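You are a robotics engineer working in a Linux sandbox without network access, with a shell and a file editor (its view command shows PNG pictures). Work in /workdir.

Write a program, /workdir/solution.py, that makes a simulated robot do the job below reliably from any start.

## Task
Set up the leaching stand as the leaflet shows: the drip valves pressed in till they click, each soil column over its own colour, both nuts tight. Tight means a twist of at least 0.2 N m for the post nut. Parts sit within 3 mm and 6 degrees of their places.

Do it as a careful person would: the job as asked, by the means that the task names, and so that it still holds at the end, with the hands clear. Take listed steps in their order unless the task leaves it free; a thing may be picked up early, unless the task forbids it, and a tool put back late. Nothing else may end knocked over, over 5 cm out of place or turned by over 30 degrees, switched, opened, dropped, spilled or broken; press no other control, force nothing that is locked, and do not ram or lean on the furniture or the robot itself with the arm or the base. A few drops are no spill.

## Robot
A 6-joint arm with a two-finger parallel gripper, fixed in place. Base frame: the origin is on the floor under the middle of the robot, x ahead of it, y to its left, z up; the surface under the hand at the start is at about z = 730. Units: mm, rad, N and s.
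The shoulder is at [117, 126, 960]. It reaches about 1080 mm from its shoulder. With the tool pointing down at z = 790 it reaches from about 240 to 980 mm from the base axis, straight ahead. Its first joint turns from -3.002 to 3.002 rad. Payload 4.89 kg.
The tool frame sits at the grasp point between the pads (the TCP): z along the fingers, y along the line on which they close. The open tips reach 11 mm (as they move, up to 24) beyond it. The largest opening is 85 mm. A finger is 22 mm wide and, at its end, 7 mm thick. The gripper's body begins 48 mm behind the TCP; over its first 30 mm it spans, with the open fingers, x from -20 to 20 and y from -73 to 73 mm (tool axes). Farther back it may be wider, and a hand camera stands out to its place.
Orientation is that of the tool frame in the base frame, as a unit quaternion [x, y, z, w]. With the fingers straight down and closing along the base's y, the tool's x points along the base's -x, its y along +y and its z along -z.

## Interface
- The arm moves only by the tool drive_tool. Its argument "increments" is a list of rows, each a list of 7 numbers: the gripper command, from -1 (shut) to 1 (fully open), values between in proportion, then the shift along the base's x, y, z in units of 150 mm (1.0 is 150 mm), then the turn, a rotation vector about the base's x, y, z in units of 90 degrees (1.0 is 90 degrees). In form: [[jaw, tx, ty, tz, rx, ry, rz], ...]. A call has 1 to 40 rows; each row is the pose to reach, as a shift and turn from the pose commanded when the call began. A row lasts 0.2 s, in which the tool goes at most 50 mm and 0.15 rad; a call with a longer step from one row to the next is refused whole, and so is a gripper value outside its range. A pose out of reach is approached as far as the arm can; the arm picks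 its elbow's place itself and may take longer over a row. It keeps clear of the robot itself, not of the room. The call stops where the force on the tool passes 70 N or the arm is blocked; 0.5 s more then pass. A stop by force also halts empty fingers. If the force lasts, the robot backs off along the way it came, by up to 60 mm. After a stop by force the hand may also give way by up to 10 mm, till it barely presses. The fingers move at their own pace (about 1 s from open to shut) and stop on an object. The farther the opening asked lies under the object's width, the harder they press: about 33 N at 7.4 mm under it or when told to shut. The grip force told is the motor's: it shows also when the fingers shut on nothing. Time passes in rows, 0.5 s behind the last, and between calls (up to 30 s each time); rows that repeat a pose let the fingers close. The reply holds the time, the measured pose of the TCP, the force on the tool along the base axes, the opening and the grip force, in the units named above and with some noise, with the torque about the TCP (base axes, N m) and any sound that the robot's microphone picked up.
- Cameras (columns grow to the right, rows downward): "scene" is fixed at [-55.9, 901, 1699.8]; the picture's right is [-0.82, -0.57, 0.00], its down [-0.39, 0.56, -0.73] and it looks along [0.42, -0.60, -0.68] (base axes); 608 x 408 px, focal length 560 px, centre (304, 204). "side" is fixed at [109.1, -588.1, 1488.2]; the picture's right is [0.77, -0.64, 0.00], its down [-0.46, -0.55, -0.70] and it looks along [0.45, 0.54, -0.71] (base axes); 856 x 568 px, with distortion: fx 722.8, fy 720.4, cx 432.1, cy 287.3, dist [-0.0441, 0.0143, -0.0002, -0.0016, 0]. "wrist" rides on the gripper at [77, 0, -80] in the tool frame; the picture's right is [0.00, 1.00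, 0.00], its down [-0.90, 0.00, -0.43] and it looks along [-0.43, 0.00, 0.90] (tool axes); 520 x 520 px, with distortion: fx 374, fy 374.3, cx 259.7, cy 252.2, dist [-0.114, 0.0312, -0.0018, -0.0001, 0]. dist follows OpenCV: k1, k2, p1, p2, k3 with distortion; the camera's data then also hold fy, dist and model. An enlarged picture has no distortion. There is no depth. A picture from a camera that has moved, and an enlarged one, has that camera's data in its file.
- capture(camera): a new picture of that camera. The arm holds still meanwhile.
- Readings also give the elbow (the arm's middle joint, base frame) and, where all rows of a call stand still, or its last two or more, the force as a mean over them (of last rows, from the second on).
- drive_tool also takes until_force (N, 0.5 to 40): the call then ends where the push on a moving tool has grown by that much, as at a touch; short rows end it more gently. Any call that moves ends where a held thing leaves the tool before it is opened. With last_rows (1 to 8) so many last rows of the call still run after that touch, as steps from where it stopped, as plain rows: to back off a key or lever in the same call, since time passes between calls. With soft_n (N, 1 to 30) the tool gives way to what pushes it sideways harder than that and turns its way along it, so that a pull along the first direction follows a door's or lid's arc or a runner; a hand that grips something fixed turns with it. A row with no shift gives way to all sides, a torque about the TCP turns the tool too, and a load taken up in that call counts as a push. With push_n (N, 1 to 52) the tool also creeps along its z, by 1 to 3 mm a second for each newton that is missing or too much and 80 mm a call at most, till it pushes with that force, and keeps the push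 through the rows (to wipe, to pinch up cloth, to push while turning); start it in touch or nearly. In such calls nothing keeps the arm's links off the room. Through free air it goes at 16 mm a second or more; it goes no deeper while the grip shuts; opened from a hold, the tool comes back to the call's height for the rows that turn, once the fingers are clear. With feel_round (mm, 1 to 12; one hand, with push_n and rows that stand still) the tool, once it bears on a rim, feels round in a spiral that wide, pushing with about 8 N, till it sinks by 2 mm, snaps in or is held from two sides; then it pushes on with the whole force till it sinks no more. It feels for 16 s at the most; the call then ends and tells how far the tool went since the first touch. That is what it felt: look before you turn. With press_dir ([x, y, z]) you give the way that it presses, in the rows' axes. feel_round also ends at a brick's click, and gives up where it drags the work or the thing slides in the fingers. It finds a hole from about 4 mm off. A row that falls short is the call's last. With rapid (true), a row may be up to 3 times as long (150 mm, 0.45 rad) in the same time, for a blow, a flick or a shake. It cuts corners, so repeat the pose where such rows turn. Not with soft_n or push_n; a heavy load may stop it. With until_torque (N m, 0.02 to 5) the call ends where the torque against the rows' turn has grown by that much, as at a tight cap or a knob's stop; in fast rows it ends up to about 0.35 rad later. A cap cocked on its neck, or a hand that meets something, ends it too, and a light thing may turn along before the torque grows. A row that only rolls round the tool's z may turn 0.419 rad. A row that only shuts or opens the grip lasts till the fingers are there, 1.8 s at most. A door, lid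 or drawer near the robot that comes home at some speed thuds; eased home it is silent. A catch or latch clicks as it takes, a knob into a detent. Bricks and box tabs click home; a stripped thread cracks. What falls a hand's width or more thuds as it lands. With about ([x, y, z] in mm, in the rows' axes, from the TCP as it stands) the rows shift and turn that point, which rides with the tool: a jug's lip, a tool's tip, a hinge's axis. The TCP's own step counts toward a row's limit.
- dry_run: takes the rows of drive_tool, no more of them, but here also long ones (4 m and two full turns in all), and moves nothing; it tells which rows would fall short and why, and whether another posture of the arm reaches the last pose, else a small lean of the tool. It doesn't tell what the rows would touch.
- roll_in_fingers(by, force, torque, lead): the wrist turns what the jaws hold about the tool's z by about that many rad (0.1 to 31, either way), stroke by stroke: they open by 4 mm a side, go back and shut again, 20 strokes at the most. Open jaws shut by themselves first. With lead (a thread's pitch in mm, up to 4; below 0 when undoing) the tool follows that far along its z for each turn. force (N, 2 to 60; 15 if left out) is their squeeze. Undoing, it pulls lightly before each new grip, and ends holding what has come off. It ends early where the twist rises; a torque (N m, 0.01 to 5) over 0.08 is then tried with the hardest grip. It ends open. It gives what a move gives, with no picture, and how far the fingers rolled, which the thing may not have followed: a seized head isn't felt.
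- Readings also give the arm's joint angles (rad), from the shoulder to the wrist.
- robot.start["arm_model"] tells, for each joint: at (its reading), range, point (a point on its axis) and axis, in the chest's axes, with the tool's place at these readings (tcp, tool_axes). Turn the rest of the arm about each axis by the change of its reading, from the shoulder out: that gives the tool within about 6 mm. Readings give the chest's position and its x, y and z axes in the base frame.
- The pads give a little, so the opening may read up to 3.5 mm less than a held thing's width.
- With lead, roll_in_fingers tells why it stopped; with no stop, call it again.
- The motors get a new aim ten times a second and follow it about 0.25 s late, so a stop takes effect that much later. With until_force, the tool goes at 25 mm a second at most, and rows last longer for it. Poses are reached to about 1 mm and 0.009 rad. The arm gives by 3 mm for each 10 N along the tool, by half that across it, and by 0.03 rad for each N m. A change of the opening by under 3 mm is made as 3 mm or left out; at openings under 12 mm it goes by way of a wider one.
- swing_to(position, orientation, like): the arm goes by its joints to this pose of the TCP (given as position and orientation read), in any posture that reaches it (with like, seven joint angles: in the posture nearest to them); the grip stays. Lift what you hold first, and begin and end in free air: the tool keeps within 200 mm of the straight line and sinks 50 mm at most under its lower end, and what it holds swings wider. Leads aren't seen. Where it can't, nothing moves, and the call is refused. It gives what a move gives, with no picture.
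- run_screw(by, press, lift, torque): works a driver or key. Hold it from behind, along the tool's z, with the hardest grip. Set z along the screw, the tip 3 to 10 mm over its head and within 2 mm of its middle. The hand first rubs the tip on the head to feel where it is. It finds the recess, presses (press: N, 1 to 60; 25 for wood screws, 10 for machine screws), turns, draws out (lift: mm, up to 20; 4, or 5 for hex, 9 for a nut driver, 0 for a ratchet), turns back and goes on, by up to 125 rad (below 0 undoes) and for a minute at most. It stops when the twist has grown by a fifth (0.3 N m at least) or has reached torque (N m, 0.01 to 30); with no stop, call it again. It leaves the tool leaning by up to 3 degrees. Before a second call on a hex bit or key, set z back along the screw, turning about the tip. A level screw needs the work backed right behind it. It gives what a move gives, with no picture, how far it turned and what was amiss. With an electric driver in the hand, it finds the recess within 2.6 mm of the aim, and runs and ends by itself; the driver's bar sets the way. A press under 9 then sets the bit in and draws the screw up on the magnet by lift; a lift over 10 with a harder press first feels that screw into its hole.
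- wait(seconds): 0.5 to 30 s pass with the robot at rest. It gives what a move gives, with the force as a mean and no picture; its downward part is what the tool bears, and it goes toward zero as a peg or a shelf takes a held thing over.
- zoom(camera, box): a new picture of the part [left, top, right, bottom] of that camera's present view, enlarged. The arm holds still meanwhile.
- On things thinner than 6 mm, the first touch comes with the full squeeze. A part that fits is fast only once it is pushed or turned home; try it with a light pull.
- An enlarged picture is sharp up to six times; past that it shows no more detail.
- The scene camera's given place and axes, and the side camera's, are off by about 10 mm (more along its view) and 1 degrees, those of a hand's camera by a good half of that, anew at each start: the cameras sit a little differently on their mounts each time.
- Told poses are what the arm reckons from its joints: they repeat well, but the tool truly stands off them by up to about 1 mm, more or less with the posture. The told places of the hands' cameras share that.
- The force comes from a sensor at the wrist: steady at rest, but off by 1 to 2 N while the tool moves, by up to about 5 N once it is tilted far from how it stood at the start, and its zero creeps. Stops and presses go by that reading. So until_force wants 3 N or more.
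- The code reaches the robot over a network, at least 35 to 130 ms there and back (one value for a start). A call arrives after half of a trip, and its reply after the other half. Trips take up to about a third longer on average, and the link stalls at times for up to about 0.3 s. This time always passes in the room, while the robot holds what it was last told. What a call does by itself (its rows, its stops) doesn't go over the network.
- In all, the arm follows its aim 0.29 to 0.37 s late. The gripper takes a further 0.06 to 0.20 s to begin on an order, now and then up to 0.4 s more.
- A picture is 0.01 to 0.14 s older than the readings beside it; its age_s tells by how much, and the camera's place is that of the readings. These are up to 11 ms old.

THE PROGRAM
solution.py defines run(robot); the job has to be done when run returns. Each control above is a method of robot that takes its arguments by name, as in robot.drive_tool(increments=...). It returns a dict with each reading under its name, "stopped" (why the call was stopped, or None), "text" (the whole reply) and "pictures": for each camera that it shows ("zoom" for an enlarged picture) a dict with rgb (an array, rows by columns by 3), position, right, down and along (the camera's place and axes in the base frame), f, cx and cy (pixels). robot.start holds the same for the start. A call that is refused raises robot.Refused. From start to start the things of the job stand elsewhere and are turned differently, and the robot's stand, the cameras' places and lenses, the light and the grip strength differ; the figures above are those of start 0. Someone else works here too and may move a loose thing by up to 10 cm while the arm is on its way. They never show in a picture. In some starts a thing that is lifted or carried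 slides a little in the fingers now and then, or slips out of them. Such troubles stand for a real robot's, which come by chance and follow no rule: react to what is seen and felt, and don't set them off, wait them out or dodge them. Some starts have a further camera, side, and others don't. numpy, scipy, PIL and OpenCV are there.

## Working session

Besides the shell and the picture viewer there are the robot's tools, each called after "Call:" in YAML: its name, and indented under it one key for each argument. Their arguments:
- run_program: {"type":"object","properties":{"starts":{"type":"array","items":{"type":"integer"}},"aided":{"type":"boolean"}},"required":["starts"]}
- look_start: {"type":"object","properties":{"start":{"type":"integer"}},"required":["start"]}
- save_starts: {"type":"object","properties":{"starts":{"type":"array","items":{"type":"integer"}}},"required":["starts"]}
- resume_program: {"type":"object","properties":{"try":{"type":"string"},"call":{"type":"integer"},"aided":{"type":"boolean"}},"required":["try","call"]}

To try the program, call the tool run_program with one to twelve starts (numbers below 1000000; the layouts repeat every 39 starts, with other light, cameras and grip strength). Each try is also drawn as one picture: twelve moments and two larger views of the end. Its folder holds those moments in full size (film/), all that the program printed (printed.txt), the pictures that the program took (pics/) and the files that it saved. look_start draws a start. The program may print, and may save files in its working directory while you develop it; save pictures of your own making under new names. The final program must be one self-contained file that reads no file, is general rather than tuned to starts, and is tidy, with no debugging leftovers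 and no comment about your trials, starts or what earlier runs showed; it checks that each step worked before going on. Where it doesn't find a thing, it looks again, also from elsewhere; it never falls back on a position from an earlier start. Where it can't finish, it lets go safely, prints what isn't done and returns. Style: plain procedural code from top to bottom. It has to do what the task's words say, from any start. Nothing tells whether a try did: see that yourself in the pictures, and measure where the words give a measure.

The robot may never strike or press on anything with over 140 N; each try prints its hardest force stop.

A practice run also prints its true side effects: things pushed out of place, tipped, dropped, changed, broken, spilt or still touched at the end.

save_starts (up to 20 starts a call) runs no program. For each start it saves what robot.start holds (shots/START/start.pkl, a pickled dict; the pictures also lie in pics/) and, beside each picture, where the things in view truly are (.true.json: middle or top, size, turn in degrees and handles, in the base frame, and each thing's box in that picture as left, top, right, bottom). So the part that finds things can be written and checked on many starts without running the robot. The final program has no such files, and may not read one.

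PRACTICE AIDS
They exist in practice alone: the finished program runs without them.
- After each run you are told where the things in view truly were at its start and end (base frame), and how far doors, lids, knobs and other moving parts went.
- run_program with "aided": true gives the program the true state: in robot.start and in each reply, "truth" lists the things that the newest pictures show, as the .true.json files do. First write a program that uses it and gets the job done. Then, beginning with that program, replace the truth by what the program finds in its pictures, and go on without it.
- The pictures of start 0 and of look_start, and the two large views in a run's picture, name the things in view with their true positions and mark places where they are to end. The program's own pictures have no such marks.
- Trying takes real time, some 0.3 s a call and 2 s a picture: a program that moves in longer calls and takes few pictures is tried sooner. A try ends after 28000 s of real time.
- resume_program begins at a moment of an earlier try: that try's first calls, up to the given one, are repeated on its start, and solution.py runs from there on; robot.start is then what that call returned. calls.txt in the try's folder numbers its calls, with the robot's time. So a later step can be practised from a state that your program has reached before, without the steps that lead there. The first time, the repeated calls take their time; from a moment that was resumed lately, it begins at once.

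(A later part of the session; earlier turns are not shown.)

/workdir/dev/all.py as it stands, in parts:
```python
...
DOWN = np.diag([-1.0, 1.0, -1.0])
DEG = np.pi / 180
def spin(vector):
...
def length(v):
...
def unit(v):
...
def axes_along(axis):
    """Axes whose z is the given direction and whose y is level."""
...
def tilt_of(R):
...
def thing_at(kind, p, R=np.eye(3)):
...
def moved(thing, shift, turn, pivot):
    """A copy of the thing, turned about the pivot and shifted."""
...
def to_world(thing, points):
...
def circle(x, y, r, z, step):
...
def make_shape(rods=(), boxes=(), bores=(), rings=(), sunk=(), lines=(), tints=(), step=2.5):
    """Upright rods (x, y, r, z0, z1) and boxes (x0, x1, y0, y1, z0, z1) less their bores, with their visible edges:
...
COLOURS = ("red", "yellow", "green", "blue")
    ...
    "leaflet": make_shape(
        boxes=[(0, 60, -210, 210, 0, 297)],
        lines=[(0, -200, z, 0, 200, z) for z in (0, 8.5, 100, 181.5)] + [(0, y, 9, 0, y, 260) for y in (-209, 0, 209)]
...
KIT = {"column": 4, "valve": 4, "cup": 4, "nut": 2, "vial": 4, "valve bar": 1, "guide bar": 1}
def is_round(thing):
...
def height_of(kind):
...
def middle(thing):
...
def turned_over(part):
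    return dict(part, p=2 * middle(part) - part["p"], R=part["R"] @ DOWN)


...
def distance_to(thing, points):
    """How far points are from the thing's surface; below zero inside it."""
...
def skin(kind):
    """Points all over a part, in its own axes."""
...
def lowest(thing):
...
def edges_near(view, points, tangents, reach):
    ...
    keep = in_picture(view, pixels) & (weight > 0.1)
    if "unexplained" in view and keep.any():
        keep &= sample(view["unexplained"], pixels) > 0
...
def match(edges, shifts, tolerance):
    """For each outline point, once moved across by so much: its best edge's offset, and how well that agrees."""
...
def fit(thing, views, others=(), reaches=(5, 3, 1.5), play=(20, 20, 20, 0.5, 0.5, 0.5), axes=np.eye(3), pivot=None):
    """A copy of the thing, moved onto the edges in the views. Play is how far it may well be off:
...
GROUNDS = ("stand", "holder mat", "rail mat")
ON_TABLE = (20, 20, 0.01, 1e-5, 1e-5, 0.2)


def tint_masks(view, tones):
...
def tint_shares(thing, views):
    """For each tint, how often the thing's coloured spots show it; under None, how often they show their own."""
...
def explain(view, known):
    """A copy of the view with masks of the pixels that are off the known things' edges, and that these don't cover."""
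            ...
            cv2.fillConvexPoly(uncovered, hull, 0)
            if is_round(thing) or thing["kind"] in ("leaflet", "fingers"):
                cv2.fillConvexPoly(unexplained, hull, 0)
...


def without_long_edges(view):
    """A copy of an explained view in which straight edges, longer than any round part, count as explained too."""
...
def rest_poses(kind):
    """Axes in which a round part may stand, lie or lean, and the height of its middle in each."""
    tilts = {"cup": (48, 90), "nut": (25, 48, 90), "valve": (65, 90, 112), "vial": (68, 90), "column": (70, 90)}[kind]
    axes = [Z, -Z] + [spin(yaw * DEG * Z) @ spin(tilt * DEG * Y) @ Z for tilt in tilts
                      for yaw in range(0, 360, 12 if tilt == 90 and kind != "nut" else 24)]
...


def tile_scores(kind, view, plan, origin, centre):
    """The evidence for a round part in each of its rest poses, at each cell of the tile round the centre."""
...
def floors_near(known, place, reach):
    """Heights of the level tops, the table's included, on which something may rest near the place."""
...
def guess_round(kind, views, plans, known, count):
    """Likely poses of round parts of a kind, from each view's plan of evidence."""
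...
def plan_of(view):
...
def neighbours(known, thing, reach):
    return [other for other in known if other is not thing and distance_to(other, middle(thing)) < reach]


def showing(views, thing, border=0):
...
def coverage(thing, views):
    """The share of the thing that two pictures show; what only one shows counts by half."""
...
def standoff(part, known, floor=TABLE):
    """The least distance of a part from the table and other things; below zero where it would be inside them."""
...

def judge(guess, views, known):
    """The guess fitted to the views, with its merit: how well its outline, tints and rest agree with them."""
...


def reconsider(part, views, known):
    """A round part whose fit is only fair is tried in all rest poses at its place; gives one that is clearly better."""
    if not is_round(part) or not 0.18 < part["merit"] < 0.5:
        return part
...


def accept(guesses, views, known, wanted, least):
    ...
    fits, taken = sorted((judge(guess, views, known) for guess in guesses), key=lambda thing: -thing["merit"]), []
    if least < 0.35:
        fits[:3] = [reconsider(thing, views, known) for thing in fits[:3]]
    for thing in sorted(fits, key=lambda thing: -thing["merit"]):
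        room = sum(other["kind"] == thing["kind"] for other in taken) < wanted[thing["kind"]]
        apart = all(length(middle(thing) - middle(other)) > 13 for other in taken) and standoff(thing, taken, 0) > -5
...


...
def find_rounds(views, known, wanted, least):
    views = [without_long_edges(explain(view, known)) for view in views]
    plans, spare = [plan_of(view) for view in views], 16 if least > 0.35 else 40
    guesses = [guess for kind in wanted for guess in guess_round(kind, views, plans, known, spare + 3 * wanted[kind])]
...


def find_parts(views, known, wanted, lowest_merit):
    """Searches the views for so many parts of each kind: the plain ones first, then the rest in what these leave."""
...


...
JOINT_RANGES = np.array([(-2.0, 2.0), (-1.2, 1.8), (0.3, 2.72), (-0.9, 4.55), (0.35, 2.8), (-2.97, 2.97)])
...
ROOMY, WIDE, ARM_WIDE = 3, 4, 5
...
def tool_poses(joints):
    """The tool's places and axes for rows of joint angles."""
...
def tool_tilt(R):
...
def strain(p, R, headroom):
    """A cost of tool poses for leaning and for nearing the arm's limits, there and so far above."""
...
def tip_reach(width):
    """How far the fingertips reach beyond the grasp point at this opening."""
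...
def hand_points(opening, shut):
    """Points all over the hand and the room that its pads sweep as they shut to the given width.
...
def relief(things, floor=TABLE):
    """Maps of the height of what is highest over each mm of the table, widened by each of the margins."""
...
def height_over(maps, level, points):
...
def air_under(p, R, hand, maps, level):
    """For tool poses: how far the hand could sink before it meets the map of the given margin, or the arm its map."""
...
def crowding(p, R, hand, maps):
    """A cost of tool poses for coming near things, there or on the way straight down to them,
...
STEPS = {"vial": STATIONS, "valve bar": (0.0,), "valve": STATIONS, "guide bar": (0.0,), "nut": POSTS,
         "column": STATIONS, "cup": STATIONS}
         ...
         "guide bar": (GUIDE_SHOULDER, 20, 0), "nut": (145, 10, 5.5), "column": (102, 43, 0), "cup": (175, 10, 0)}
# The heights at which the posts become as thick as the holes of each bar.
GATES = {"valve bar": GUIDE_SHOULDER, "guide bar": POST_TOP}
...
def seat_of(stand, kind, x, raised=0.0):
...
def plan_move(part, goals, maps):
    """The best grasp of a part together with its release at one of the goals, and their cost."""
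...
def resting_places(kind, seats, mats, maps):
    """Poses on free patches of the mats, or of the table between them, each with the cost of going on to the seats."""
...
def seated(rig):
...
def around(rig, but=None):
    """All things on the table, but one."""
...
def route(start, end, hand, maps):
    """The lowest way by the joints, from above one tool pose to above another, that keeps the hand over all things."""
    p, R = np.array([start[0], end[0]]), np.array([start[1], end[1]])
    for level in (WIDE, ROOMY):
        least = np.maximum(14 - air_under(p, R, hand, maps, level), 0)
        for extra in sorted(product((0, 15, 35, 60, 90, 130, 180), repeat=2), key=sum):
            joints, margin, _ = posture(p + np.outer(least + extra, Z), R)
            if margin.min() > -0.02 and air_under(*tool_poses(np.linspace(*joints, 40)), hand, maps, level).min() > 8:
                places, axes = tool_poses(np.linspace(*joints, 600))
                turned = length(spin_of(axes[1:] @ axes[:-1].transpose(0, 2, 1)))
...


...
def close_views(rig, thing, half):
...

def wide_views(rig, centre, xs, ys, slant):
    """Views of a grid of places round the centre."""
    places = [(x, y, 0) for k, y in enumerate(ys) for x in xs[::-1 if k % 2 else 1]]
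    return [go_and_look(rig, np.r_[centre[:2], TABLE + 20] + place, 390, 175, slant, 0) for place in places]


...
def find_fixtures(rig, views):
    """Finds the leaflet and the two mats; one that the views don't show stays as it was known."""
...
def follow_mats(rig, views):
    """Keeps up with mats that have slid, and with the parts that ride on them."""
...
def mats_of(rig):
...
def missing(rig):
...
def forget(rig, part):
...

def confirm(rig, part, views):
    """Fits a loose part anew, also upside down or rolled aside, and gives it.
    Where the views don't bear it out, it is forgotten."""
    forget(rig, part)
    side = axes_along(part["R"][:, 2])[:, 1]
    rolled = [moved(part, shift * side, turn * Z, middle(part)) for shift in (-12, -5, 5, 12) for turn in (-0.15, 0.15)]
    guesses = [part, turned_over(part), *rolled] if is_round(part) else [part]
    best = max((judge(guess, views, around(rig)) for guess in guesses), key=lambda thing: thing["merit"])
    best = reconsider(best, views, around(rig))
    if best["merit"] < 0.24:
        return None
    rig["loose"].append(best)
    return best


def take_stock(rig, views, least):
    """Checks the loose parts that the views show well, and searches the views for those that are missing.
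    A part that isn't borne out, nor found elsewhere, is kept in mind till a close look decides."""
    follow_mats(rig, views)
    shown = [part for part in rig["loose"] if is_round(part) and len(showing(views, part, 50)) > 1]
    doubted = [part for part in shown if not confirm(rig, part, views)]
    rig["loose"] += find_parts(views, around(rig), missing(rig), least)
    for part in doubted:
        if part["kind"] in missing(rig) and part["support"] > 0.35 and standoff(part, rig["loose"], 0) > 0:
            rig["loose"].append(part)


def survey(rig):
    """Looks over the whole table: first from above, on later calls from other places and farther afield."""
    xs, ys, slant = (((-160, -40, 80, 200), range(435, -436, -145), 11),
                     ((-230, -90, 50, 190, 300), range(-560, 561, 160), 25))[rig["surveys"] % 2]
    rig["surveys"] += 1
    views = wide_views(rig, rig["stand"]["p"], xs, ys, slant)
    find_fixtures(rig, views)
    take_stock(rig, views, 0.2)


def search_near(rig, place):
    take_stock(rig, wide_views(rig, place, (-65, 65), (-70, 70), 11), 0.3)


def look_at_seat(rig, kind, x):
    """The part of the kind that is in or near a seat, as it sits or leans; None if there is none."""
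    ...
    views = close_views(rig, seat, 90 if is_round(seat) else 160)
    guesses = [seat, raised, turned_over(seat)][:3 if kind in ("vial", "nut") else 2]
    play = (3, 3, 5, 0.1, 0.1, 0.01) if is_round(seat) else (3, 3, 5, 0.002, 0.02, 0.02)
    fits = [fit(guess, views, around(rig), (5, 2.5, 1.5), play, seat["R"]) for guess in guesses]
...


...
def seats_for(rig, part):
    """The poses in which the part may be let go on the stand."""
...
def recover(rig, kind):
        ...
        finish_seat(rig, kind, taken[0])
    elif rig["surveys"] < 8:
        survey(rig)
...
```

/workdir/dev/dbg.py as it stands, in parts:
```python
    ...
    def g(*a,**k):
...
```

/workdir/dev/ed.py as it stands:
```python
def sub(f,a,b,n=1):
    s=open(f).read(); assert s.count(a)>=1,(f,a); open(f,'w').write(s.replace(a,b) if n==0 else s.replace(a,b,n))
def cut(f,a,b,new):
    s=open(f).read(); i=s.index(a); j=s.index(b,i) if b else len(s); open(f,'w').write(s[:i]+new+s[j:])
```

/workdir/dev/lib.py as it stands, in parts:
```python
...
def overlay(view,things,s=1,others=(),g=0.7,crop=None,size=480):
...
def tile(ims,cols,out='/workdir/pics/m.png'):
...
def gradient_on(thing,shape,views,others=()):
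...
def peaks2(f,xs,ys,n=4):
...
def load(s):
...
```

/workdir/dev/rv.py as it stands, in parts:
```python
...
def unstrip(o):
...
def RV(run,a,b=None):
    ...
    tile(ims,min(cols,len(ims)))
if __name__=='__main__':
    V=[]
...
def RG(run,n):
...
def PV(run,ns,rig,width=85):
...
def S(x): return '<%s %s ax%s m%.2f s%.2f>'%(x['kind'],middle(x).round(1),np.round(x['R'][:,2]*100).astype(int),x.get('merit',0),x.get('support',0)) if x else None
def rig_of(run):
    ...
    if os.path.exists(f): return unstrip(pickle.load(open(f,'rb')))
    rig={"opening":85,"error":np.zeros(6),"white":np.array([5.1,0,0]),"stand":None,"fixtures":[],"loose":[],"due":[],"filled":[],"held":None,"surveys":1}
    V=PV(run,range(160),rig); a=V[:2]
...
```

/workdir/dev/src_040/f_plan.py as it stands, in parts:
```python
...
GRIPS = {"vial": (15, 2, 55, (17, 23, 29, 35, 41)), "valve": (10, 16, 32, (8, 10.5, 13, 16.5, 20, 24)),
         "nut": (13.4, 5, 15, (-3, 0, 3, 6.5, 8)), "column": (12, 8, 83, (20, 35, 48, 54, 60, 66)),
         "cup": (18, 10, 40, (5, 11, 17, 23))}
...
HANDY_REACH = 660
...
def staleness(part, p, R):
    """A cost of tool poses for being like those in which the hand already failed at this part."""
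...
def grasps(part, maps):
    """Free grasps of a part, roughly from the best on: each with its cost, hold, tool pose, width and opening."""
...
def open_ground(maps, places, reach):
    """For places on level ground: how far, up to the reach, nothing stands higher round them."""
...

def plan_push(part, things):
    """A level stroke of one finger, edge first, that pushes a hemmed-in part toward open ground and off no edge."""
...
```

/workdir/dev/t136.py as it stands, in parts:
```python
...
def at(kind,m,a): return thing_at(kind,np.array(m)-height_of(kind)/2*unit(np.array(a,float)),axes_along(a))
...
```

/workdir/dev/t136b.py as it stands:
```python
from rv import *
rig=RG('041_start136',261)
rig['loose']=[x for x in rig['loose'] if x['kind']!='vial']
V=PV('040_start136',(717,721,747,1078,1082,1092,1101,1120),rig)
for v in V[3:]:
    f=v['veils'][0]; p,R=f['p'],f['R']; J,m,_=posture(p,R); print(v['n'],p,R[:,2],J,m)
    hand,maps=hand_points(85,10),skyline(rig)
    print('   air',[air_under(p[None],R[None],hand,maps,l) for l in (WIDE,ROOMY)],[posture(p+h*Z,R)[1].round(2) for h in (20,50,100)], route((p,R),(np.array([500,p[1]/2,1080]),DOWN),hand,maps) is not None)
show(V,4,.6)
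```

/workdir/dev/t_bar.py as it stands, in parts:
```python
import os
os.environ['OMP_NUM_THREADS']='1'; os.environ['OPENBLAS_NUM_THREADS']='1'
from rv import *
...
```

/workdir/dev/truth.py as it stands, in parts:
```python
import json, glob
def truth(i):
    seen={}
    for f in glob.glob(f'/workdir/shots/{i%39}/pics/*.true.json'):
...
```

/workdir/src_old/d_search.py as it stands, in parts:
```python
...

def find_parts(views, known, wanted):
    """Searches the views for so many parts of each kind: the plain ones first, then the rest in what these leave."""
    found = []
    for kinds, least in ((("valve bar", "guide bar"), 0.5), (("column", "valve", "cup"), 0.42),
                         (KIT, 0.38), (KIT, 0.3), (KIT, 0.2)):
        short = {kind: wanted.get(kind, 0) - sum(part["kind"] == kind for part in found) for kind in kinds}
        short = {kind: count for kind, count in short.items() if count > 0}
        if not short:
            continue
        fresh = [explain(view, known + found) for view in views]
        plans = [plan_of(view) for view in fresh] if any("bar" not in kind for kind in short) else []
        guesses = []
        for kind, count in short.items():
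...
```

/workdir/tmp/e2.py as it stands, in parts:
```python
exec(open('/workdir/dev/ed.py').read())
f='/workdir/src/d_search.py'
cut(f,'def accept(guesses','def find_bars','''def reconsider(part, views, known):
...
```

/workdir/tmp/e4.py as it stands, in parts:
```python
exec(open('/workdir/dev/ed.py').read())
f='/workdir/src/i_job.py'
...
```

View /workdir/pics/m.png

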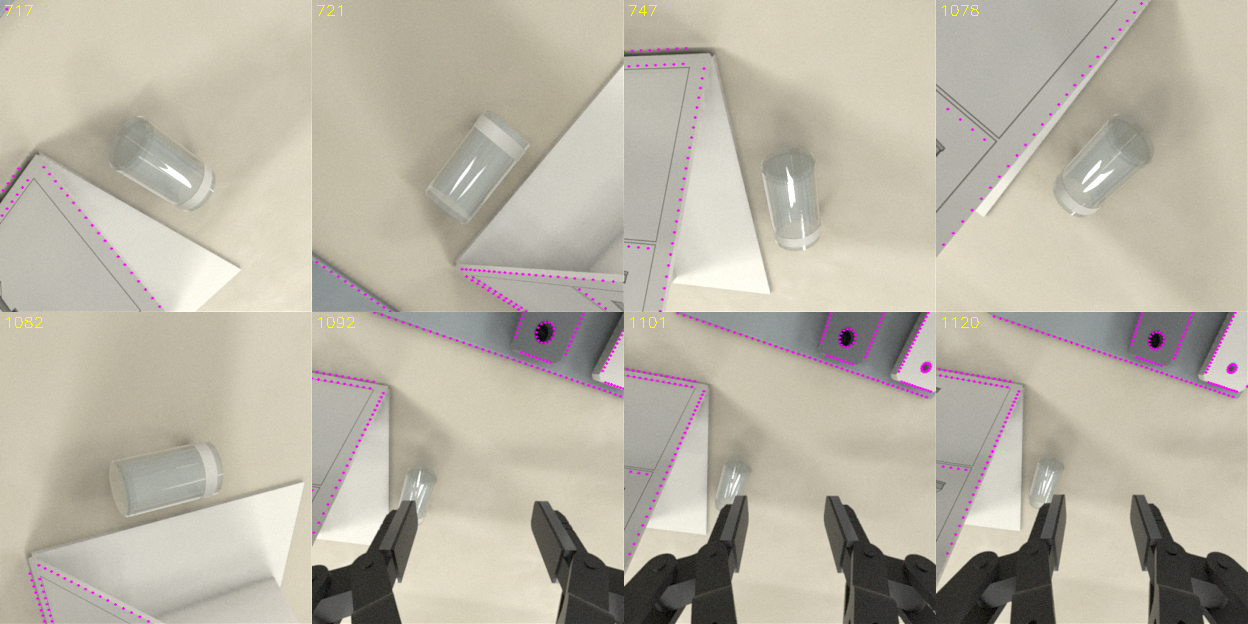

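```bash
cd /workdir; python - <<'E'
exec(open('dev/ed.py').read())
B,D,F,G,H,I=['src/%s.py'%n for n in ('b_kit','d_search','f_plan','g_move','h_look','i_job')]
sub(B,'''    return dict(part, p=2 * middle(part) - part["p"], R=part["R"] @ DOWN)
''','''    """A round part the other way up, with its widest piece in the same place."""
    widest = max(part["shape"]["rods"], key=lambda rod: rod[2])
    return dict(part, p=to_world(part, widest[3:].sum() * Z), R=part["R"] @ DOWN)
''')
sub(B,'boxes=[(0, 60, -210, 210, 0, 297)]','boxes=[(0, 60, -213, 213, 0, 297)]')
sub(D,'''    tilts = {"cup": (48, 90), "nut": (25, 48, 90), "valve": (65, 90, 112), "vial": (68, 90), "column": (70, 90)}[kind]
''','''    tilts = {"cup": (48, 90), "nut": (25, 48, 90), "valve": (65, 90, 112)}.get(kind, (24, 47, 69, 90))
''')
cut(D,'def judge(','def reconsider(','''def appraise(part, views, others):
    """The fitted part with its merit: how well its outline, tints and rest agree with the views."""
    shares = tint_shares(part, views)
    expected = 0.15 if part["kind"] == "valve" and abs(part["R"][2, 2]) > 0.9 else 0.6
    tinted = min(1.0, 0.2 + shares[None] / expected) if part["shape"]["tints"] else 1.0
    resting = np.clip(1.3 - abs(standoff(part, others)) / 6, 0.3, 1)
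    likely = 0.3 if length(part["p"][:2]) > 1150 else 0.75 if part["R"][2, 2] < -0.8 else 1.0
    return dict(part, colour=max(COLOURS, key=shares.get),
                merit=part["support"] * tinted * resting * likely * coverage(part, views))


def judge(guess, views, known):
    """The guess fitted to the views, with its merit. A part keeps its height and tilt if a free fit does worse."""
    views = showing(views, guess)
    if guess["kind"] not in KIT:
        thing = fit(guess, views, known, (9, 5, 3, 1.5), ON_TABLE)
        return dict(thing, merit=thing["support"] * coverage(thing, views))
    others = neighbours(known, guess, 70 if is_round(guess) else 170)
    slid = fit(guess, views, others, (6, 3.5) if is_round(guess) else (9, 5), (20, 20, 0.05, 0.002, 0.002, 0.5))
    free = fit(slid, views, others, (2.5, 1.5) if tilt_of(guess["R"]) < 0.05 and is_round(guess) else (5, 3, 1.5))
    if is_round(free) and tilt_of(free["R"]) < 6 * DEG:
        free = fit(dict(free, R=np.eye(3)), views, others, (2.5, 1.5), (5, 5, 5, 1e-4, 1e-4, 1e-4))
    free = appraise(free, views, others)
    slid = appraise(slid, views, others) if slid["support"] > free["merit"] + 0.05 else free
    return slid if slid["merit"] > free["merit"] + 0.05 else free


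''')
sub(G,'''    for level in (WIDE, ROOMY):
''','''    for level, overreach in ((WIDE, 0), (ROOMY, 0), (ROOMY, 0.5)):
''')
sub(G,'''            if margin.min() > -0.02 and air_under(*tool_poses(np.linspace(*joints, 40)), hand, maps, level).min() > 8:
''','''            joints, margin = joints.clip(*(JOINT_RANGES + (-0.02, 0.02)).T), margin + (overreach, 0)
            if margin.min() > -0.02 and air_under(*tool_poses(np.linspace(*joints, 40)), hand, maps, level).min() > 8:
''')
sub(G,'''above another, that keeps the hand over all things."""
''','''above another, that keeps the hand over all things.
    An arm that is too far stretched to rise straight up draws in as it rises."""
''')
cut(F,'def plan_push(',None,'''def best_stroke(part, shift, maps):
    """The best level stroke of one finger, edge first, that shifts a part so. The tool leans to draw in a far one."""
    start, way = np.r_[middle(part)[:2], lowest(part)], unit(shift)
    body, aside = to_world(part, skin(part["kind"])) - start, np.cross(Z, way)
    rises = [rise for rise in (3, 8, 12, 17) if rise < body[:, 2].max() * 0.6]
    lane, finger, facing, rise = np.reshape(np.meshgrid(np.arange(-12, 12.1, 1.5), (-1, 1), (-1, 1), rises), (4, -1))
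    upright = np.array([np.column_stack([sign * way, -sign * aside, -Z]) for sign in facing])
    best = {"cost": np.inf}
    for lean, opening in product((0, 28 * DEG), (14, 41, 70)):
        R, front = spin(lean * aside) @ upright, spin(lean * aside) @ way
        rear = np.where(np.abs(body @ aside - lane[:, None]) < 10, body @ front, 0).min(1)
        corner = np.column_stack([(rear - 4 - rise * front[2]) / np.cos(lean), lane + finger * (opening / 2 + 4), rise])
        p = start + corner @ [way, aside, Z] - 11 * front - tip_reach(opening) * R[..., 2]
        costs = np.maximum(strain(p, R, 120), strain(p + shift + 4 * way, R, 120)) + staleness(part, p, R)
        costs, worst = costs + (lane / 9) ** 2 + rise / 5 + lean * body[:, 2].max() / 12, np.zeros(len(p))
        for gone in np.linspace(0, length(shift) + 4, 5):
            free = np.flatnonzero(costs + worst < best["cost"])
            crowded = crowding(p[free] + gone * way, R[free], hand_points(opening, opening), maps)
            worst[free] = np.maximum(worst[free], crowded)
        k = (costs + worst).argmin()
        if costs[k] + worst[k] < best["cost"]:
            best = {"cost": costs[k] + worst[k], "p": p[k], "R": R[k], "opening": opening, "shift": shift}
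    return best


def plan_push(part, things):
    """A stroke that pushes a hemmed-in part toward open ground and off no edge; at best to where it can be grasped."""
    strokes, maps, near = [{"cost": np.inf}], relief(things), neighbours(things, part, 90)
    start = np.r_[middle(part)[:2], lowest(part)]
    for way in circle(0, 0, 1, 0, np.pi / 24)[0]:
        level = 2 * np.cumprod(height_over(maps, 0, start + np.outer(np.arange(2, 62, 2), way)) < 4).sum()
        far = np.clip(level - 14, 8, 24)
        gaps = [standoff(dict(part, p=part["p"] + gone * way + 4 * Z), near) for gone in np.linspace(0, far + 4, 6)]
        if min(gaps[1:]) > min(gaps[0], 0) - 0.5:
            end, stroke = start + far * way, best_stroke(part, far * way, maps)
            remote = max(abs(length(end[:2]) - HANDY_REACH) - 220, 0)
            stroke["cost"] += (60 - level - open_ground(maps, end[None], 48)[0] + remote) / 8
            strokes.append(stroke)
    strokes.sort(key=lambda stroke: stroke["cost"])
    for repeats, stroke in product((1, 2), strokes):
        if stroke["cost"] < strokes[0]["cost"] + 6 / repeats:
            if next(grasps(dict(part, p=part["p"] + repeats * stroke["shift"]), maps), None):
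                return stroke
    return strokes[0]


''')
E
cat > dev/mc.py <<'E'
import os
os.environ['OMP_NUM_THREADS']='1'; os.environ['OPENBLAS_NUM_THREADS']='1'
from rv import *
import lib
from multiprocessing import Pool
cv2.setNumThreads(1)
if os.environ.get('OLD'):
    s=open('src_040/f_plan.py').read(); exec(s[s.index('def plan_push'):])
files=sorted(glob.glob('/workdir/runs/03[89]_*/rig*.pkl'))
def case(seed):
    rng=np.random.default_rng(seed)
    while True:
        rig=unstrip(pickle.load(open(files[rng.integers(len(files))],'rb'))); kind=rig['due'][0][0]
        P=[p for p in rig['loose'] if p['kind']==kind]
        if not P or kind not in GRIPS: continue
        part=P[rng.integers(len(P))]; forget(rig,part); T=around(rig); part.pop('failed',0)
        for _ in range(30):
            d=spin(rng.uniform(0,6.3)*Z)@X*rng.uniform(30,100)
            if seed%2: new=moved(part,d,rng.uniform(-.4,.4)*Z,middle(part))
            else:
                a=spin(rng.uniform(0,6.3)*Z)@X; m=middle(part)+rng.uniform(0,1)*(rig['stand']['p']-middle(part))+d*1.3
                new=dict(part,R=axes_along(a),p=m-a*height_of(kind)/2)
                if kind=='nut': new['R']=np.eye(3)
            fl=max(floors_near(mats_of(rig),middle(new),GRIPS[kind][0])); new['p']=new['p']+(fl-lowest(new))*Z
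            if standoff(dict(new,p=new['p']+1.5*Z),T)>1 and middle(new)[0]>380: return rig,new
def one(seed):
    rig,part=case(seed); fixed=[rig['stand'],*rig['fixtures'],*seated(rig)]+[b for b in rig['loose'] if not is_round(b)]; maps=relief(fixed); log=[]; t0=time.time(); first=S(part)
    for k in range(5):
        if next(grasps(part,maps),None): return seed,k,first,log,time.time()-t0
        s=plan_push(part,fixed)
        if s['cost']==np.inf: break
        log.append((s['shift'][:2].round().tolist(),round(tool_tilt(s['R'])/DEG))); part=dict(part,p=part['p']+s['shift'])
        part['p']=part['p']+(max(floors_near(mats_of(rig),middle(part),6))-lowest(part))*Z
    return seed,-1,first+str([(o['kind'],round(standoff(dict(part,p=part['p']+9*Z),[o],0))) for o in neighbours(fixed,part,60)]),log,time.time()-t0
if __name__=='__main__':
    seeds=list(map(int,sys.argv[1:])); seeds=range(*seeds) if len(seeds)==2 else seeds
    with Pool(2) as p: R=p.map(one,seeds,1)
    import collections; print(collections.Counter(r[1] for r in R),'max t %.0f'%max(r[4] for r in R))
    print('pushed',[r[0] for r in R if r[1]])
    for r in R:
        if r[1]<0 or r[1]>2: print(*r[:4])
E
cd dev; time OLD=1 python mc.py 0 500; python t136b.py | grep air
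```

```text
Counter({0: 491, -1: 4, 1: 3, 4: 1, 3: 1}) max t 8
pushed [18, 20, 92, 204, 215, 220, 413, 429, 458]
18 4 <column [698.5   4.7 742. ] ax[87 50  0] m0.41 s0.41> [([-22.0, -9.0], 0), ([-21.0, -12.0], 0), ([-22.0, -9.0], 0), ([-22.0, -9.0], 0)]
20 3 <column [679.6 -16.4 742. ] ax[-99 -15   0] m0.41 s0.41> [([-22.0, -9.0], 0), ([-22.0, -9.0], 0), ([-22.0, -9.0], 0)]
215 -1 <valve [ 954.2 -137.2  741.3] ax[ 96 -24 -12] m0.46 s0.46>[('leaflet', 22)] [([-12.0, 21.0], 0), ([24.0, -3.0], 0), ([24.0, -3.0], 0)]
220 -1 <column [655.9 -53.8 742. ] ax[ 99 -13   0] m0.43 s0.43>[('stand', 7), ('holder mat', 12)] [([-24.0, 0.0], 0)]
429 -1 <column [1012.4 -184.7  742.3] ax[100   4   1] m0.41 s0.49>[('leaflet', 5)] [([21.0, 12.0], 0)]
458 -1 <valve [692.2 -10.2 740. ] ax[84 55  0] m0.65 s0.72>[('stand', 1), ('vial', 28)] [([23.0, 6.0], 0), ([23.0, 6.0], 0), ([23.0, 6.0], 0), ([23.0, 6.0], 0), ([23.0, 6.0], 0)]
   air [array([3.15]), array([14.54])] [array([0.76]), array([0.73]), array([0.68])] True
   air [array([8.91]), array([8.91])] [array([0.69]), array([0.66]), array([0.59])] True
   air [array([-34.69]), array([-18.6])] [array([-0.3]), array([-0.3]), array([-0.3])] True
   air [array([-10.43]), array([2.1])] [array([-0.3]), array([-0.3]), array([-0.3])] True
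   air [array([-0.98]), array([9.79])] [array([-0.3]), array([-0.3]), array([-0.3])] True
real	2m9.966s
user	3m50.128s
sys	0m23.852s
```

```bash
cd /workdir/dev; time python mc.py 0 1500
```

```text
Counter({0: 1481, 1: 15, -1: 3, 3: 1}) max t 20
pushed [18, 20, 92, 204, 215, 220, 413, 429, 458, 592, 669, 770, 941, 1038, 1170, 1304, 1353, 1404, 1424]
18 3 <column [698.5   4.7 742. ] ax[87 50  0] m0.41 s0.41> [([-22.0, -9.0], 0), ([-21.0, -12.0], 0), ([-21.0, -12.0], 0)]
220 -1 <column [655.9 -53.8 742. ] ax[ 99 -13   0] m0.43 s0.43>[('stand', 7), ('holder mat', 12)] [([-24.0, 0.0], 0)]
669 -1 <valve [ 935.  -108.6  741.3] ax[ 68 -72 -12] m0.46 s0.46>[('leaflet', 3)] []
1038 -1 <column [680.8 -62.3 742. ] ax[-93 -37   0] m0.58 s0.58>[('stand', 6), ('holder mat', 8)] [([-22.0, -9.0], 0), ([-22.0, -9.0], 0), ([-23.0, -6.0], 0), ([-21.0, -12.0], 0), ([-22.0, -9.0], 0)]
real	5m49.486s
user	10m20.577s
sys	1m4.769s
```

```bash
cd /workdir; python - <<'E'
exec(open('dev/ed.py').read())
B,D,F,G,H,I=['src/%s.py'%n for n in ('b_kit','d_search','f_plan','g_move','h_look','i_job')]
cut(D,'def find_parts(',None,'''def find_parts(views, known, wanted):
    """Searches the views for so many parts of each kind: the plain ones first, then the rest in what these leave."""
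    found, bars, rounds = [], ("valve bar", "guide bar"), ("column", "valve", "cup", "nut", "vial")
    for kinds, least in ((bars, 0.5), (rounds[:3], 0.42), (bars, 0.35), (rounds, PLAIN)):
        short = {kind: wanted.get(kind, 0) - sum(part["kind"] == kind for part in found) for kind in kinds}
        short = {kind: count for kind, count in short.items() if count > 0}
        if short:
            found += (find_bars if kinds is bars else find_rounds)(views, known + found, short, least)
    return found


''')
sub(D,'ON_TABLE = (20, 20, 0.01, 1e-5, 1e-5, 0.2)\n','ON_TABLE = (20, 20, 0.01, 1e-5, 1e-5, 0.2)\nFAINT, PLAIN = 0.14, 0.38  # the merits from which a sighting is worth a close look, and from which it needs none\n')
sub(D,'not 0.18 < part["merit"] < 0.5','not FAINT < part["merit"] < 0.5')
sub(D,'''    if least < 0.35:
        fits[:3] = [reconsider(thing, views, known) for thing in fits[:3]]
    for thing in sorted(fits, key=lambda thing: -thing["merit"]):
''','''    for thing in fits:
''')
sub(D,'16 if least > 0.35 else 40','40 if least < PLAIN else 16')
cut(H,'def confirm(','def look_at_seat(','''def confirm(rig, part, views):
    """Fits a loose part anew, also upside down or rolled aside, and gives it.
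    Where the views don't bear it out, it is forgotten."""
    forget(rig, part)
    side = axes_along(part["R"][:, 2])[:, 1]
    rolled = [moved(part, shift * side, turn * Z, middle(part)) for shift in (-12, -5, 5, 12) for turn in (-0.15, 0.15)]
    fits = [judge(guess, views, around(rig)) for guess in [part] + rolled * is_round(part)]
    best = max(fits, key=lambda thing: thing["merit"])
    if is_round(part):
        best = max(best, judge(turned_over(best), views, around(rig)), key=lambda thing: thing["merit"])
        best = reconsider(best, views, around(rig))
    if best["merit"] < (0.24 if part["support"] > PLAIN else 0.33):
        return None
    rig["loose"].append(best)
    return best


def take_stock(rig, views, spare):
    """Checks the loose parts that the views show well, and searches the views for those that are missing.
    Close looks decide about parts that aren't borne out, and about faint sightings, so many more than needed."""
    follow_mats(rig, views)
    shown = [part for part in rig["loose"] if is_round(part) and len(showing(views, part, 50)) > 1]
    doubted = [part for part in shown if not confirm(rig, part, views)]
    rig["loose"] += find_parts(views, around(rig), missing(rig))
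    wanted = {kind: count + spare for kind, count in missing(rig).items() if kind in GRIPS}
    for part in doubted + (find_rounds(views, around(rig), wanted, FAINT) if wanted else []):
        credible = part["support"] > 0.3 or length(part["p"] - rig["stand"]["p"]) < 580
        if credible and part["kind"] in missing(rig) and standoff(part, rig["loose"], 0) > -5:
            confirm(rig, part, close_views(rig, part, 80))


def survey(rig):
    """Looks over the whole table: first from above, on later calls from other sides and farther afield."""
    near, far = ((-160, -40, 80, 200), range(435, -436, -145)), ((-230, -90, 50, 190, 300), range(-560, 561, 160))
    grid, slant, yaw = ((near, 11, 0), (far, 25, 0), (far, 20, 90), (far, 20, -90))[rig["surveys"] % 4]
    rig["surveys"] += 1
    views = wide_views(rig, rig["stand"]["p"], *grid, slant, yaw)
    find_fixtures(rig, views)
    take_stock(rig, views, 5)


def search_near(rig, place):
    take_stock(rig, wide_views(rig, place, (-65, 65), (-70, 70), 11), 1)


''')
sub(H,'def wide_views(rig, centre, xs, ys, slant):','def wide_views(rig, centre, xs, ys, slant, yaw=0):')
sub(H,'390, 175, slant, 0) for place in places]','390, 175, slant, yaw) for place in places]')
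sub(H,'''    guesses = [seat, raised, turned_over(seat)][:3 if kind in ("vial", "nut") else 2]
''','''    guesses = [seat, raised]
    if kind in SUNK_UPSIDE_DOWN:
        guesses.append(turned_over(seat_of(rig["stand"], kind, x, -SUNK_UPSIDE_DOWN[kind])))
''')
sub(F,'# The heights at which the posts become','''# How far the widest piece of a part is under its proper height when the part is upside down in its seat.
SUNK_UPSIDE_DOWN = {"vial": 0, "nut": 5.5, "cup": 26}
# The heights at which the posts become''')
sub(I,'elif rig["surveys"] < 8:','elif rig["surveys"] < 7:')
E
cd dev; cat > t136c.py <<'E'
from t136 import *
import lib
rig=RG('041_start136',261)
rig['loose']=[x for x in rig['loose'] if x['kind']!='vial']
for m,a in (((892,383,744),(.97,.23,0)),((897,361,744),(.98,.18,0)),((939,363,744),(1,-.08,0))):
    part=at('vial',m,a)
    for k in range(6):
        if next(grasps(part,relief(around(rig))),None): print('grasp ok');break
        s=plan_push(part,around(rig))
        if s['cost']==np.inf: print('none');break
        print(s['shift'],round(tool_tilt(s['R'])/DEG),s['opening'],end=' '); part['p']=part['p']+s['shift']
def hints(rig,V,k,n):
    t0=time.time(); print(' plain',[S(x) for x in find_parts(V,around(rig),{k:1})]); H=find_rounds(V,around(rig),{k:n},FAINT); print(' faint',[S(x) for x in H],int(time.time()-t0)); return H
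H=hints(rig,PV('040_start136',range(332,342),rig),'vial',2)
print(S(confirm(rig,H[0],PV('040_start136',(344,348),rig))))
rig['loose']=[x for x in rig['loose'] if x['kind']!='vial' and x['support']>.3]
hints(rig,PV('040_start136',range(370,492),rig),'vial',6)
hints(rig,PV('040_start136',range(45,137),rig),'cup',6)
rig=RG('041_start137',161)
rig['loose']=[x for x in rig['loose'] if x['kind']!='vial' or x['p'][1]>350 or x['p'][0]<500]
hints(rig,PV('040_start137',range(202,213),rig),'vial',2)
rig=RG('041_start137',300)
hints(rig,PV('040_start137',range(309,440),rig),'vial',6)
rig=rig_of('040_start140')
c=min((x for x in rig['loose'] if x['kind']=='cup'),key=lambda x:length(middle(x)-(727,-356,748)))
rig['loose']=[c]; print(S(confirm(rig,c,PV('040_start140',(1308,1311),rig))))
rig['loose']=[]; rig['filled']=[(k,x) for k in STEPS for x in STEPS[k]][:-1]
lib.close_views=lambda *a:PV('040_start140',(1342,1345),rig); r=look_at_seat(rig,'cup',82.5); print(S(r))
maps=relief(around(rig)); pl=plan_move(r,resting_places('cup',seats_for(rig,r),mats_of(rig),maps),maps); print(pl['cost'])
E
time python t136c.py
```

```text
[-23.18  -6.21   0.  ] 28 41 grasp ok
[-24.   0.   0.] 28 70 [-24.   0.   0.] 28 70 grasp ok
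[-23.79  -3.13   0.  ] 28 70 [-23.79  -3.13   0.  ] 28 70 [-23.79  -3.13   0.  ] 28 70 grasp ok
 plain []
 faint ['<vial [893.9 360.6 745. ] ax[99 11  0] m0.33 s0.33>', '<vial [775.6 377.1 763.1] ax[-4 92 40] m0.18 s0.18>'] 5
<vial [894.6 361.8 743.4] ax[100   9   0] m0.52 s0.52>
 plain []
 faint ['<vial [893.7 359.8 745. ] ax[99 11  0] m0.25 s0.25>', '<vial [ 438.6 -620.   745. ] ax[  0 100   0] m0.24 s0.25>', '<vial [414.7 365.7 751.7] ax[97 -3 25] m0.18 s0.18>', '<vial [414.8 112.5 754.9] ax[96  3 27] m0.16 s0.21>', '<vial [524.1 516.9 745. ] ax[-100    0    6] m0.16 s0.24>', '<vial [ 542.7 -535.3  747.1] ax[   1 -100   -6] m0.15 s0.15>'] 35
 plain []
 faint ['<cup [ 843.9 -159.4  746.1] ax[100  -3   4] m0.32 s0.35>', '<cup [468.2 304.3 749.7] ax[-100   -3   -4] m0.20 s0.20>', '<cup [607.3 325.5 758. ] ax[  0   0 100] m0.20 s0.20>', '<cup [732.1 311.4 758. ] ax[  0   0 100] m0.19 s0.19>', '<cup [ 467.3 -415.3  748. ] ax[-100    3    0] m0.18 s0.26>', '<cup [469.  386.1 751.1] ax[-100    1   -9] m0.18 s0.21>'] 33
 plain []
 faint ['<vial [720.1 321.6 744.8] ax[ 11 -99  -6] m0.23 s0.24>', '<vial [643.8 415.7 771.4] ax[   7 -100   -4] m0.20 s0.20>'] 6
 plain []
 faint ['<vial [315.  500.2 750.4] ax[96  0 29] m0.26 s0.26>', '<vial [934.2 -24.1 744.7] ax[   5 -100   -5] m0.24 s0.24>', '<vial [ 606.9 -601.4  744.3] ax[  0 100  -2] m0.23 s0.23>', '<vial [ 453.9 -700.9  745. ] ax[-45  89   0] m0.23 s0.54>', '<vial [ 186.4 -326.   763.8] ax[-15 -39  91] m0.23 s0.27>', '<vial [ 307.  -112.2  753.9] ax[ 93 -11  36] m0.22 s0.22>'] 33
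<cup [ 726.9 -356.2  748.1] ax[  -2 -100   -2] m0.66 s0.66>
<cup [677.2 164.5 909. ] ax[  -1    0 -100] m0.00 s0.57>
7.337130047216894
real	2m44.176s
user	2m45.368s
sys	0m3.975s
```

```bash
cd /workdir/dev; cat > t137.py <<'E'
from t136 import *
import lib,t136,inspect
src=inspect.getsource(lib.explain)
for name,s in (('masked',src),('open',src.replace('("leaflet", "fingers")','("fingers",)'))):
    exec(s,lib.__dict__); t136.explain=lib.explain; print(name)
    rig=RG('041_start137',161)
    rig['loose']=[x for x in rig['loose'] if x['kind']!='vial' or x['p'][1]>350 or x['p'][0]<500]
    V=PV('040_start137',range(202,213),rig); K=around(rig); E=[without_long_edges(lib.explain(w,K)) for w in V]
    G=guess_round('vial',E,[plan_of(w) for w in E],K,200)
    print(len(G),G[0]['score'],[(k,int(g['score']),S(g)) for k,g in enumerate(G) if length(middle(g)-(732,308,758))<20])
    print([S(x) for x in find_rounds(V,K,{'vial':4},FAINT)])
    if name=='masked': tile([cv2.resize(w['rgb'][:,:,::-1]//(2-w['unexplained'][...,None]),None,fx=.6,fy=.6) for w in E],4)
    c=np.array([732,308,730.]); sc=sum(tile_scores('vial',w,*plan_of(w),c) for w in E)/4.7; ax=rest_poses('vial')[0]
    print([(int(sc[k].max()),ax[k].round(1).tolist()) for k in np.argsort(-sc.max((1,2)))[:6]])
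E
python t137.py
```

```text
masked
200 1078.8235294117646 [(2, 1026, '<vial [720.6 307.2 757.5] ax[   0    0 -100] m0.00 s0.00>'), (3, 1016, '<vial [720.6 309.2 765.5] ax[   0    0 -100] m0.00 s0.00>'), (16, 814, '<vial [722.6 291.2 753.9] ax[-10  93  36] m0.00 s0.00>'), (28, 771, '<vial [722.6 291.2 761.9] ax[-10  93  36] m0.00 s0.00>'), (38, 707, '<vial [720.6 321.2 753. ] ax[ 10 -99   0] m0.00 s0.00>')]
['<vial [901.8 347.8 745. ] ax[ -5 100   0] m0.29 s0.29>', '<vial [720.1 321.6 744.8] ax[ 11 -99  -6] m0.23 s0.24>', '<vial [643.8 415.7 771.4] ax[   7 -100   -4] m0.20 s0.20>', '<vial [636.8 161.9 764.3] ax[67 74 -6] m0.18 s0.24>']
[(1108, [-0.0, -0.0, -1.0]), (906, [0.1, -1.0, 0.0]), (853, [-0.1, 1.0, 0.0]), (846, [0.1, 1.0, 0.0]), (791, [-0.1, 0.9, 0.4]), (784, [-0.1, -0.9, 0.4])]
open
200 1078.8235294117646 [(2, 1025, '<vial [720.6 307.2 757.5] ax[   0    0 -100] m0.00 s0.00>'), (3, 1019, '<vial [720.6 309.2 765.5] ax[   0    0 -100] m0.00 s0.00>'), (10, 887, '<vial [732.6 309.2 759.7] ax[73  0 68] m0.00 s0.00>'), (17, 817, '<vial [722.6 291.2 753.9] ax[-10  93  36] m0.00 s0.00>')]
['<vial [732.9 308.1 757.9] ax[70 -1 71] m0.39 s0.42>', '<vial [871.6 346.6 745. ] ax[ -3 100   0] m0.24 s0.24>', '<vial [643.8 415.7 771.4] ax[   7 -100   -4] m0.20 s0.20>', '<vial [636.8 161.9 764.3] ax[67 74 -6] m0.18 s0.24>']
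[(1108, [-0.0, -0.0, -1.0]), (910, [0.1, -1.0, 0.0]), (898, [0.7, 0.0, 0.7]), (860, [-0.1, 1.0, 0.0]), (836, [0.1, 1.0, 0.0]), (795, [-0.1, 0.9, 0.4])]
```

```bash
cd /workdir; python - <<'E'
exec(open('dev/ed.py').read())
B,D,F,G,H,I=['src/%s.py'%n for n in ('b_kit','d_search','f_plan','g_move','h_look','i_job')]
sub(D,'thing["kind"] in ("leaflet", "fingers")','thing["kind"] == "fingers"')
sub(D,'''    return [other for other in known if other is not thing and distance_to(other, middle(thing)) < reach]
''','''    """The things within reach of one; the leaflet, which overhangs, counts from farther off."""
    return [other for other in known
            if other is not thing and distance_to(other, middle(thing)) < reach * (3 if other["kind"] == "leaflet" else 1)]
''')
sub(D,'''    return [other for other in known
            if other is not thing and distance_to(other, middle(thing)) < reach * (3 if other["kind"] == "leaflet" else 1)]
''','''    return [other for other in known if other is not thing
            and distance_to(other, middle(thing)) < reach * (4 if other["kind"] == "leaflet" else 1)]
''')
E
cd dev; cat > t_close.py <<'E'
import os
os.environ['OMP_NUM_THREADS']='1'; os.environ['OPENBLAS_NUM_THREADS']='1'
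from rv import *
import lib,re,collections
from multiprocessing import Pool
cv2.setNumThreads(1)
def one(run):
    out=[];ns=sorted(int(os.path.basename(f)[1:-4]) for f in glob.glob(f'/workdir/runs/{run}/v*.pkl'))
    for l in open(f'/workdir/runs/{run}/trace.txt'):
        m=re.match(r'\s*(\d+)\s+\d+\s+confirm <([a-z]+) \[([^\]]*)\] ax\[([^\]]*)\] m([\d.]+)',l)
        if not m: continue
        n=int(m[1]); two=[k for k in ns if k<=n][-2:]
        V=RV(run,two[0],two[1]); rig=V[1]['rig']; kind=m[2]
        c=np.array(m[3].split(),float); ax=np.array(m[4].split(),float)/100
        P=[p for p in rig['loose'] if p['kind']==kind]
        if not P: continue
        t0=time.time(); r=confirm(rig,min(P,key=lambda p:length(middle(p)-c)),V); t1=time.time()
        same=lambda r:bool(r) and length(middle(r)-c)<1.5 and length(r['R'][:,2]-ax)<.1
        if not same(r): print(run,' '.join(l.split()),'=>',S(r),flush=True)
        if r: forget(rig,r)
        f=find_rounds(V,around(rig),{kind:2},FAINT)
        out.append((kind,bool(f) and length(middle(f[0])-c)<3,f[1]['merit'] if len(f)>1 else 0,t1-t0,time.time()-t1))
    return out
with Pool(2) as p: R=sum(p.map(one,sys.argv[1:],1),[])
for k in GRIPS:
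    r=np.array([x[1:] for x in R if x[0]==k]); print(k,len(r),'recall',r[:,0].sum(),'second',np.sort(r[:,1])[-5:],'t',r[:,2:].mean(0),r[:,2:].max(0))
E
time python t_close.py 039_start80 039_start84 039_start91 039_start93 038_start34 038_start69 041_start136 041_start137
```

```text
038_start69 1239 2620 confirm <cup [ 528.6 -336.7 749.4] ax[ 4 -74 67] m0.66 s0.66 T[-0.6 -0.3 -0.4]> => <cup [ 528.9 -344.2  756.3] ax[ -3  73 -68] m0.66 s0.66>
vial 36 recall 36.0 second [0.27 0.28 0.28 0.28 0.28] t [1.46 2.05] [5.05 2.38]
valve 38 recall 38.0 second [0.25 0.25 0.26 0.26 0.32] t [0.34 0.52] [0.43 1.1 ]
nut 12 recall 12.0 second [0.25 0.25 0.25 0.26 0.31] t [0.34 1.55] [0.4  1.89]
column 24 recall 21.0 second [0.24 0.26 0.33 0.34 0.39] t [0.48 1.94] [0.58 2.73]
cup 28 recall 28.0 second [0.33 0.33 0.33 0.36 0.39] t [0.39 1.67] [0.53 2.18]
real	2m33.798s
user	4m52.448s
sys	0m6.322s
```

```bash
cd /workdir/dev; cat > t_cup.py <<'E'
from t136 import *
V=RV('038_start69',1233,1239)[-2:]; rig=V[1]['rig']; K=[t for t in around(rig) if t['kind']!='cup']
a=judge(at('cup',(528.6,-336.7,749.4),(4,-74,67)),V,K); b=judge(turned_over(a),V,K)
rig=rig_of('040_start140'); W=PV('040_start140',(1308,1311),rig); K2=rig['fixtures']
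c=judge(at('cup',(726.9,-356.2,748.1),(-2,-100,-2)),W,K2); d=judge(turned_over(c),W,K2)
print([S(x) for x in (a,b,c,d)],standoff(a,K),standoff(b,K))
tile([overlay(v,[t],crop=(middle(t),36),size=310) for U,P in ((V,(a,b)),(W,(c,d))) for t in P for v in U],4)
E
python t_cup.py
```

```text
['<cup [ 528.6 -336.7  749.4] ax[  4 -74  67] m0.66 s0.66>', '<cup [ 528.9 -344.2  756.3] ax[ -3  73 -68] m0.66 s0.66>', '<cup [ 726.9 -356.2  748.1] ax[  -2 -100   -2] m0.66 s0.66>', '<cup [ 726.7 -366.2  748.1] ax[  2 100   1] m0.61 s0.61>'] -1.1187293330706325 -0.5253868211889312
```

View /workdir/pics/m.png

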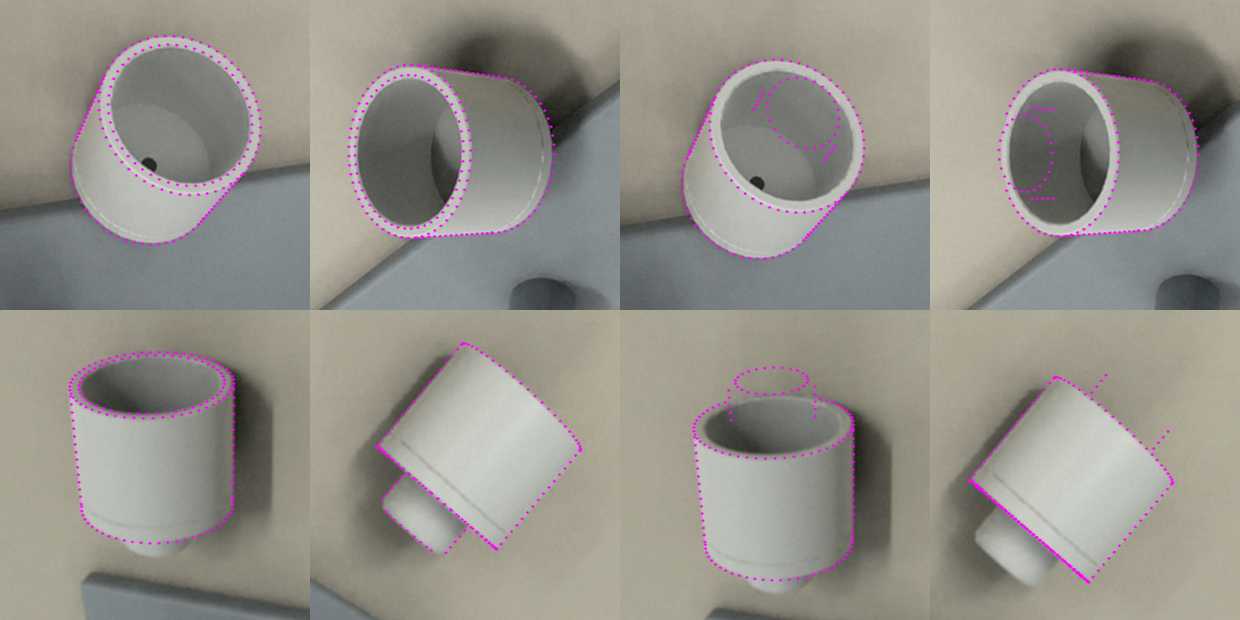

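```bash
cd /workdir/dev; cat > cases.py <<'E'
from rv import *
import re
def cases(runs,kinds):
  for run in runs:
    ns=sorted(int(os.path.basename(f)[1:-4]) for f in glob.glob(f'/workdir/runs/{run}/v*.pkl'))
    for l in open(f'/workdir/runs/{run}/trace.txt'):
        m=re.match(r'\s*(\d+)\s+\d+\s+confirm <([a-z]+) \[([^\]]*)\] ax\[([^\]]*)\] m([\d.]+)',l)
        if not m or m[2] not in kinds: continue
        n=int(m[1]); two=[k for k in ns if k<=n][-2:]
        V=RV(run,two[0],two[1]); rig=V[1]['rig']; kind=m[2]
        c=np.array(m[3].split(),float); ax=unit(np.array(m[4].split(),float))
        rig['loose']=[p for p in rig['loose'] if p['kind']!=kind or length(middle(p)-c)>15]
        yield run,n,V,rig,thing_at(kind,c-ax*height_of(kind)/2,axes_along(ax))
E
cat > t_cup2.py <<'E'
from cases import *
C=list(cases([os.path.basename(d) for d in sorted(glob.glob('/workdir/runs/039_*'))][:7],['cup']))
def f(r,z,C=C): return np.mean([gradient_on(t,make_shape(rings=[(0,0,r,z)]),V) for _,_,V,rig,t in C])
print('inner',peaks2(f,np.arange(14,16.6,.2),np.arange(38.6,40.5,.3),3))
print('outer',peaks2(f,np.arange(17,18.6,.2),np.arange(38.6,40.5,.3),2))
L=[c for c in C if abs(c[4]['R'][2,2])<.5]; print(len(L))
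print('stub',peaks2(lambda r,z:f(r,z,L),np.arange(7,10.2,.3),np.arange(-2,3,.4),4))
E
python t_cup2.py
```

```text
inner [(15.4, 39.8, 0.45), (14.0, 38.6, 0.0), (14.2, 38.6, 0.0)]
outer [(18.0, 39.8, 0.37), (17.0, 38.6, 0.25)]
7
stub [(8.2, -0.0, 0.33), (7.0, 1.6, 0.0), (7.0, 2.0, 0.0), (7.0, 2.4, 0.0)]
```

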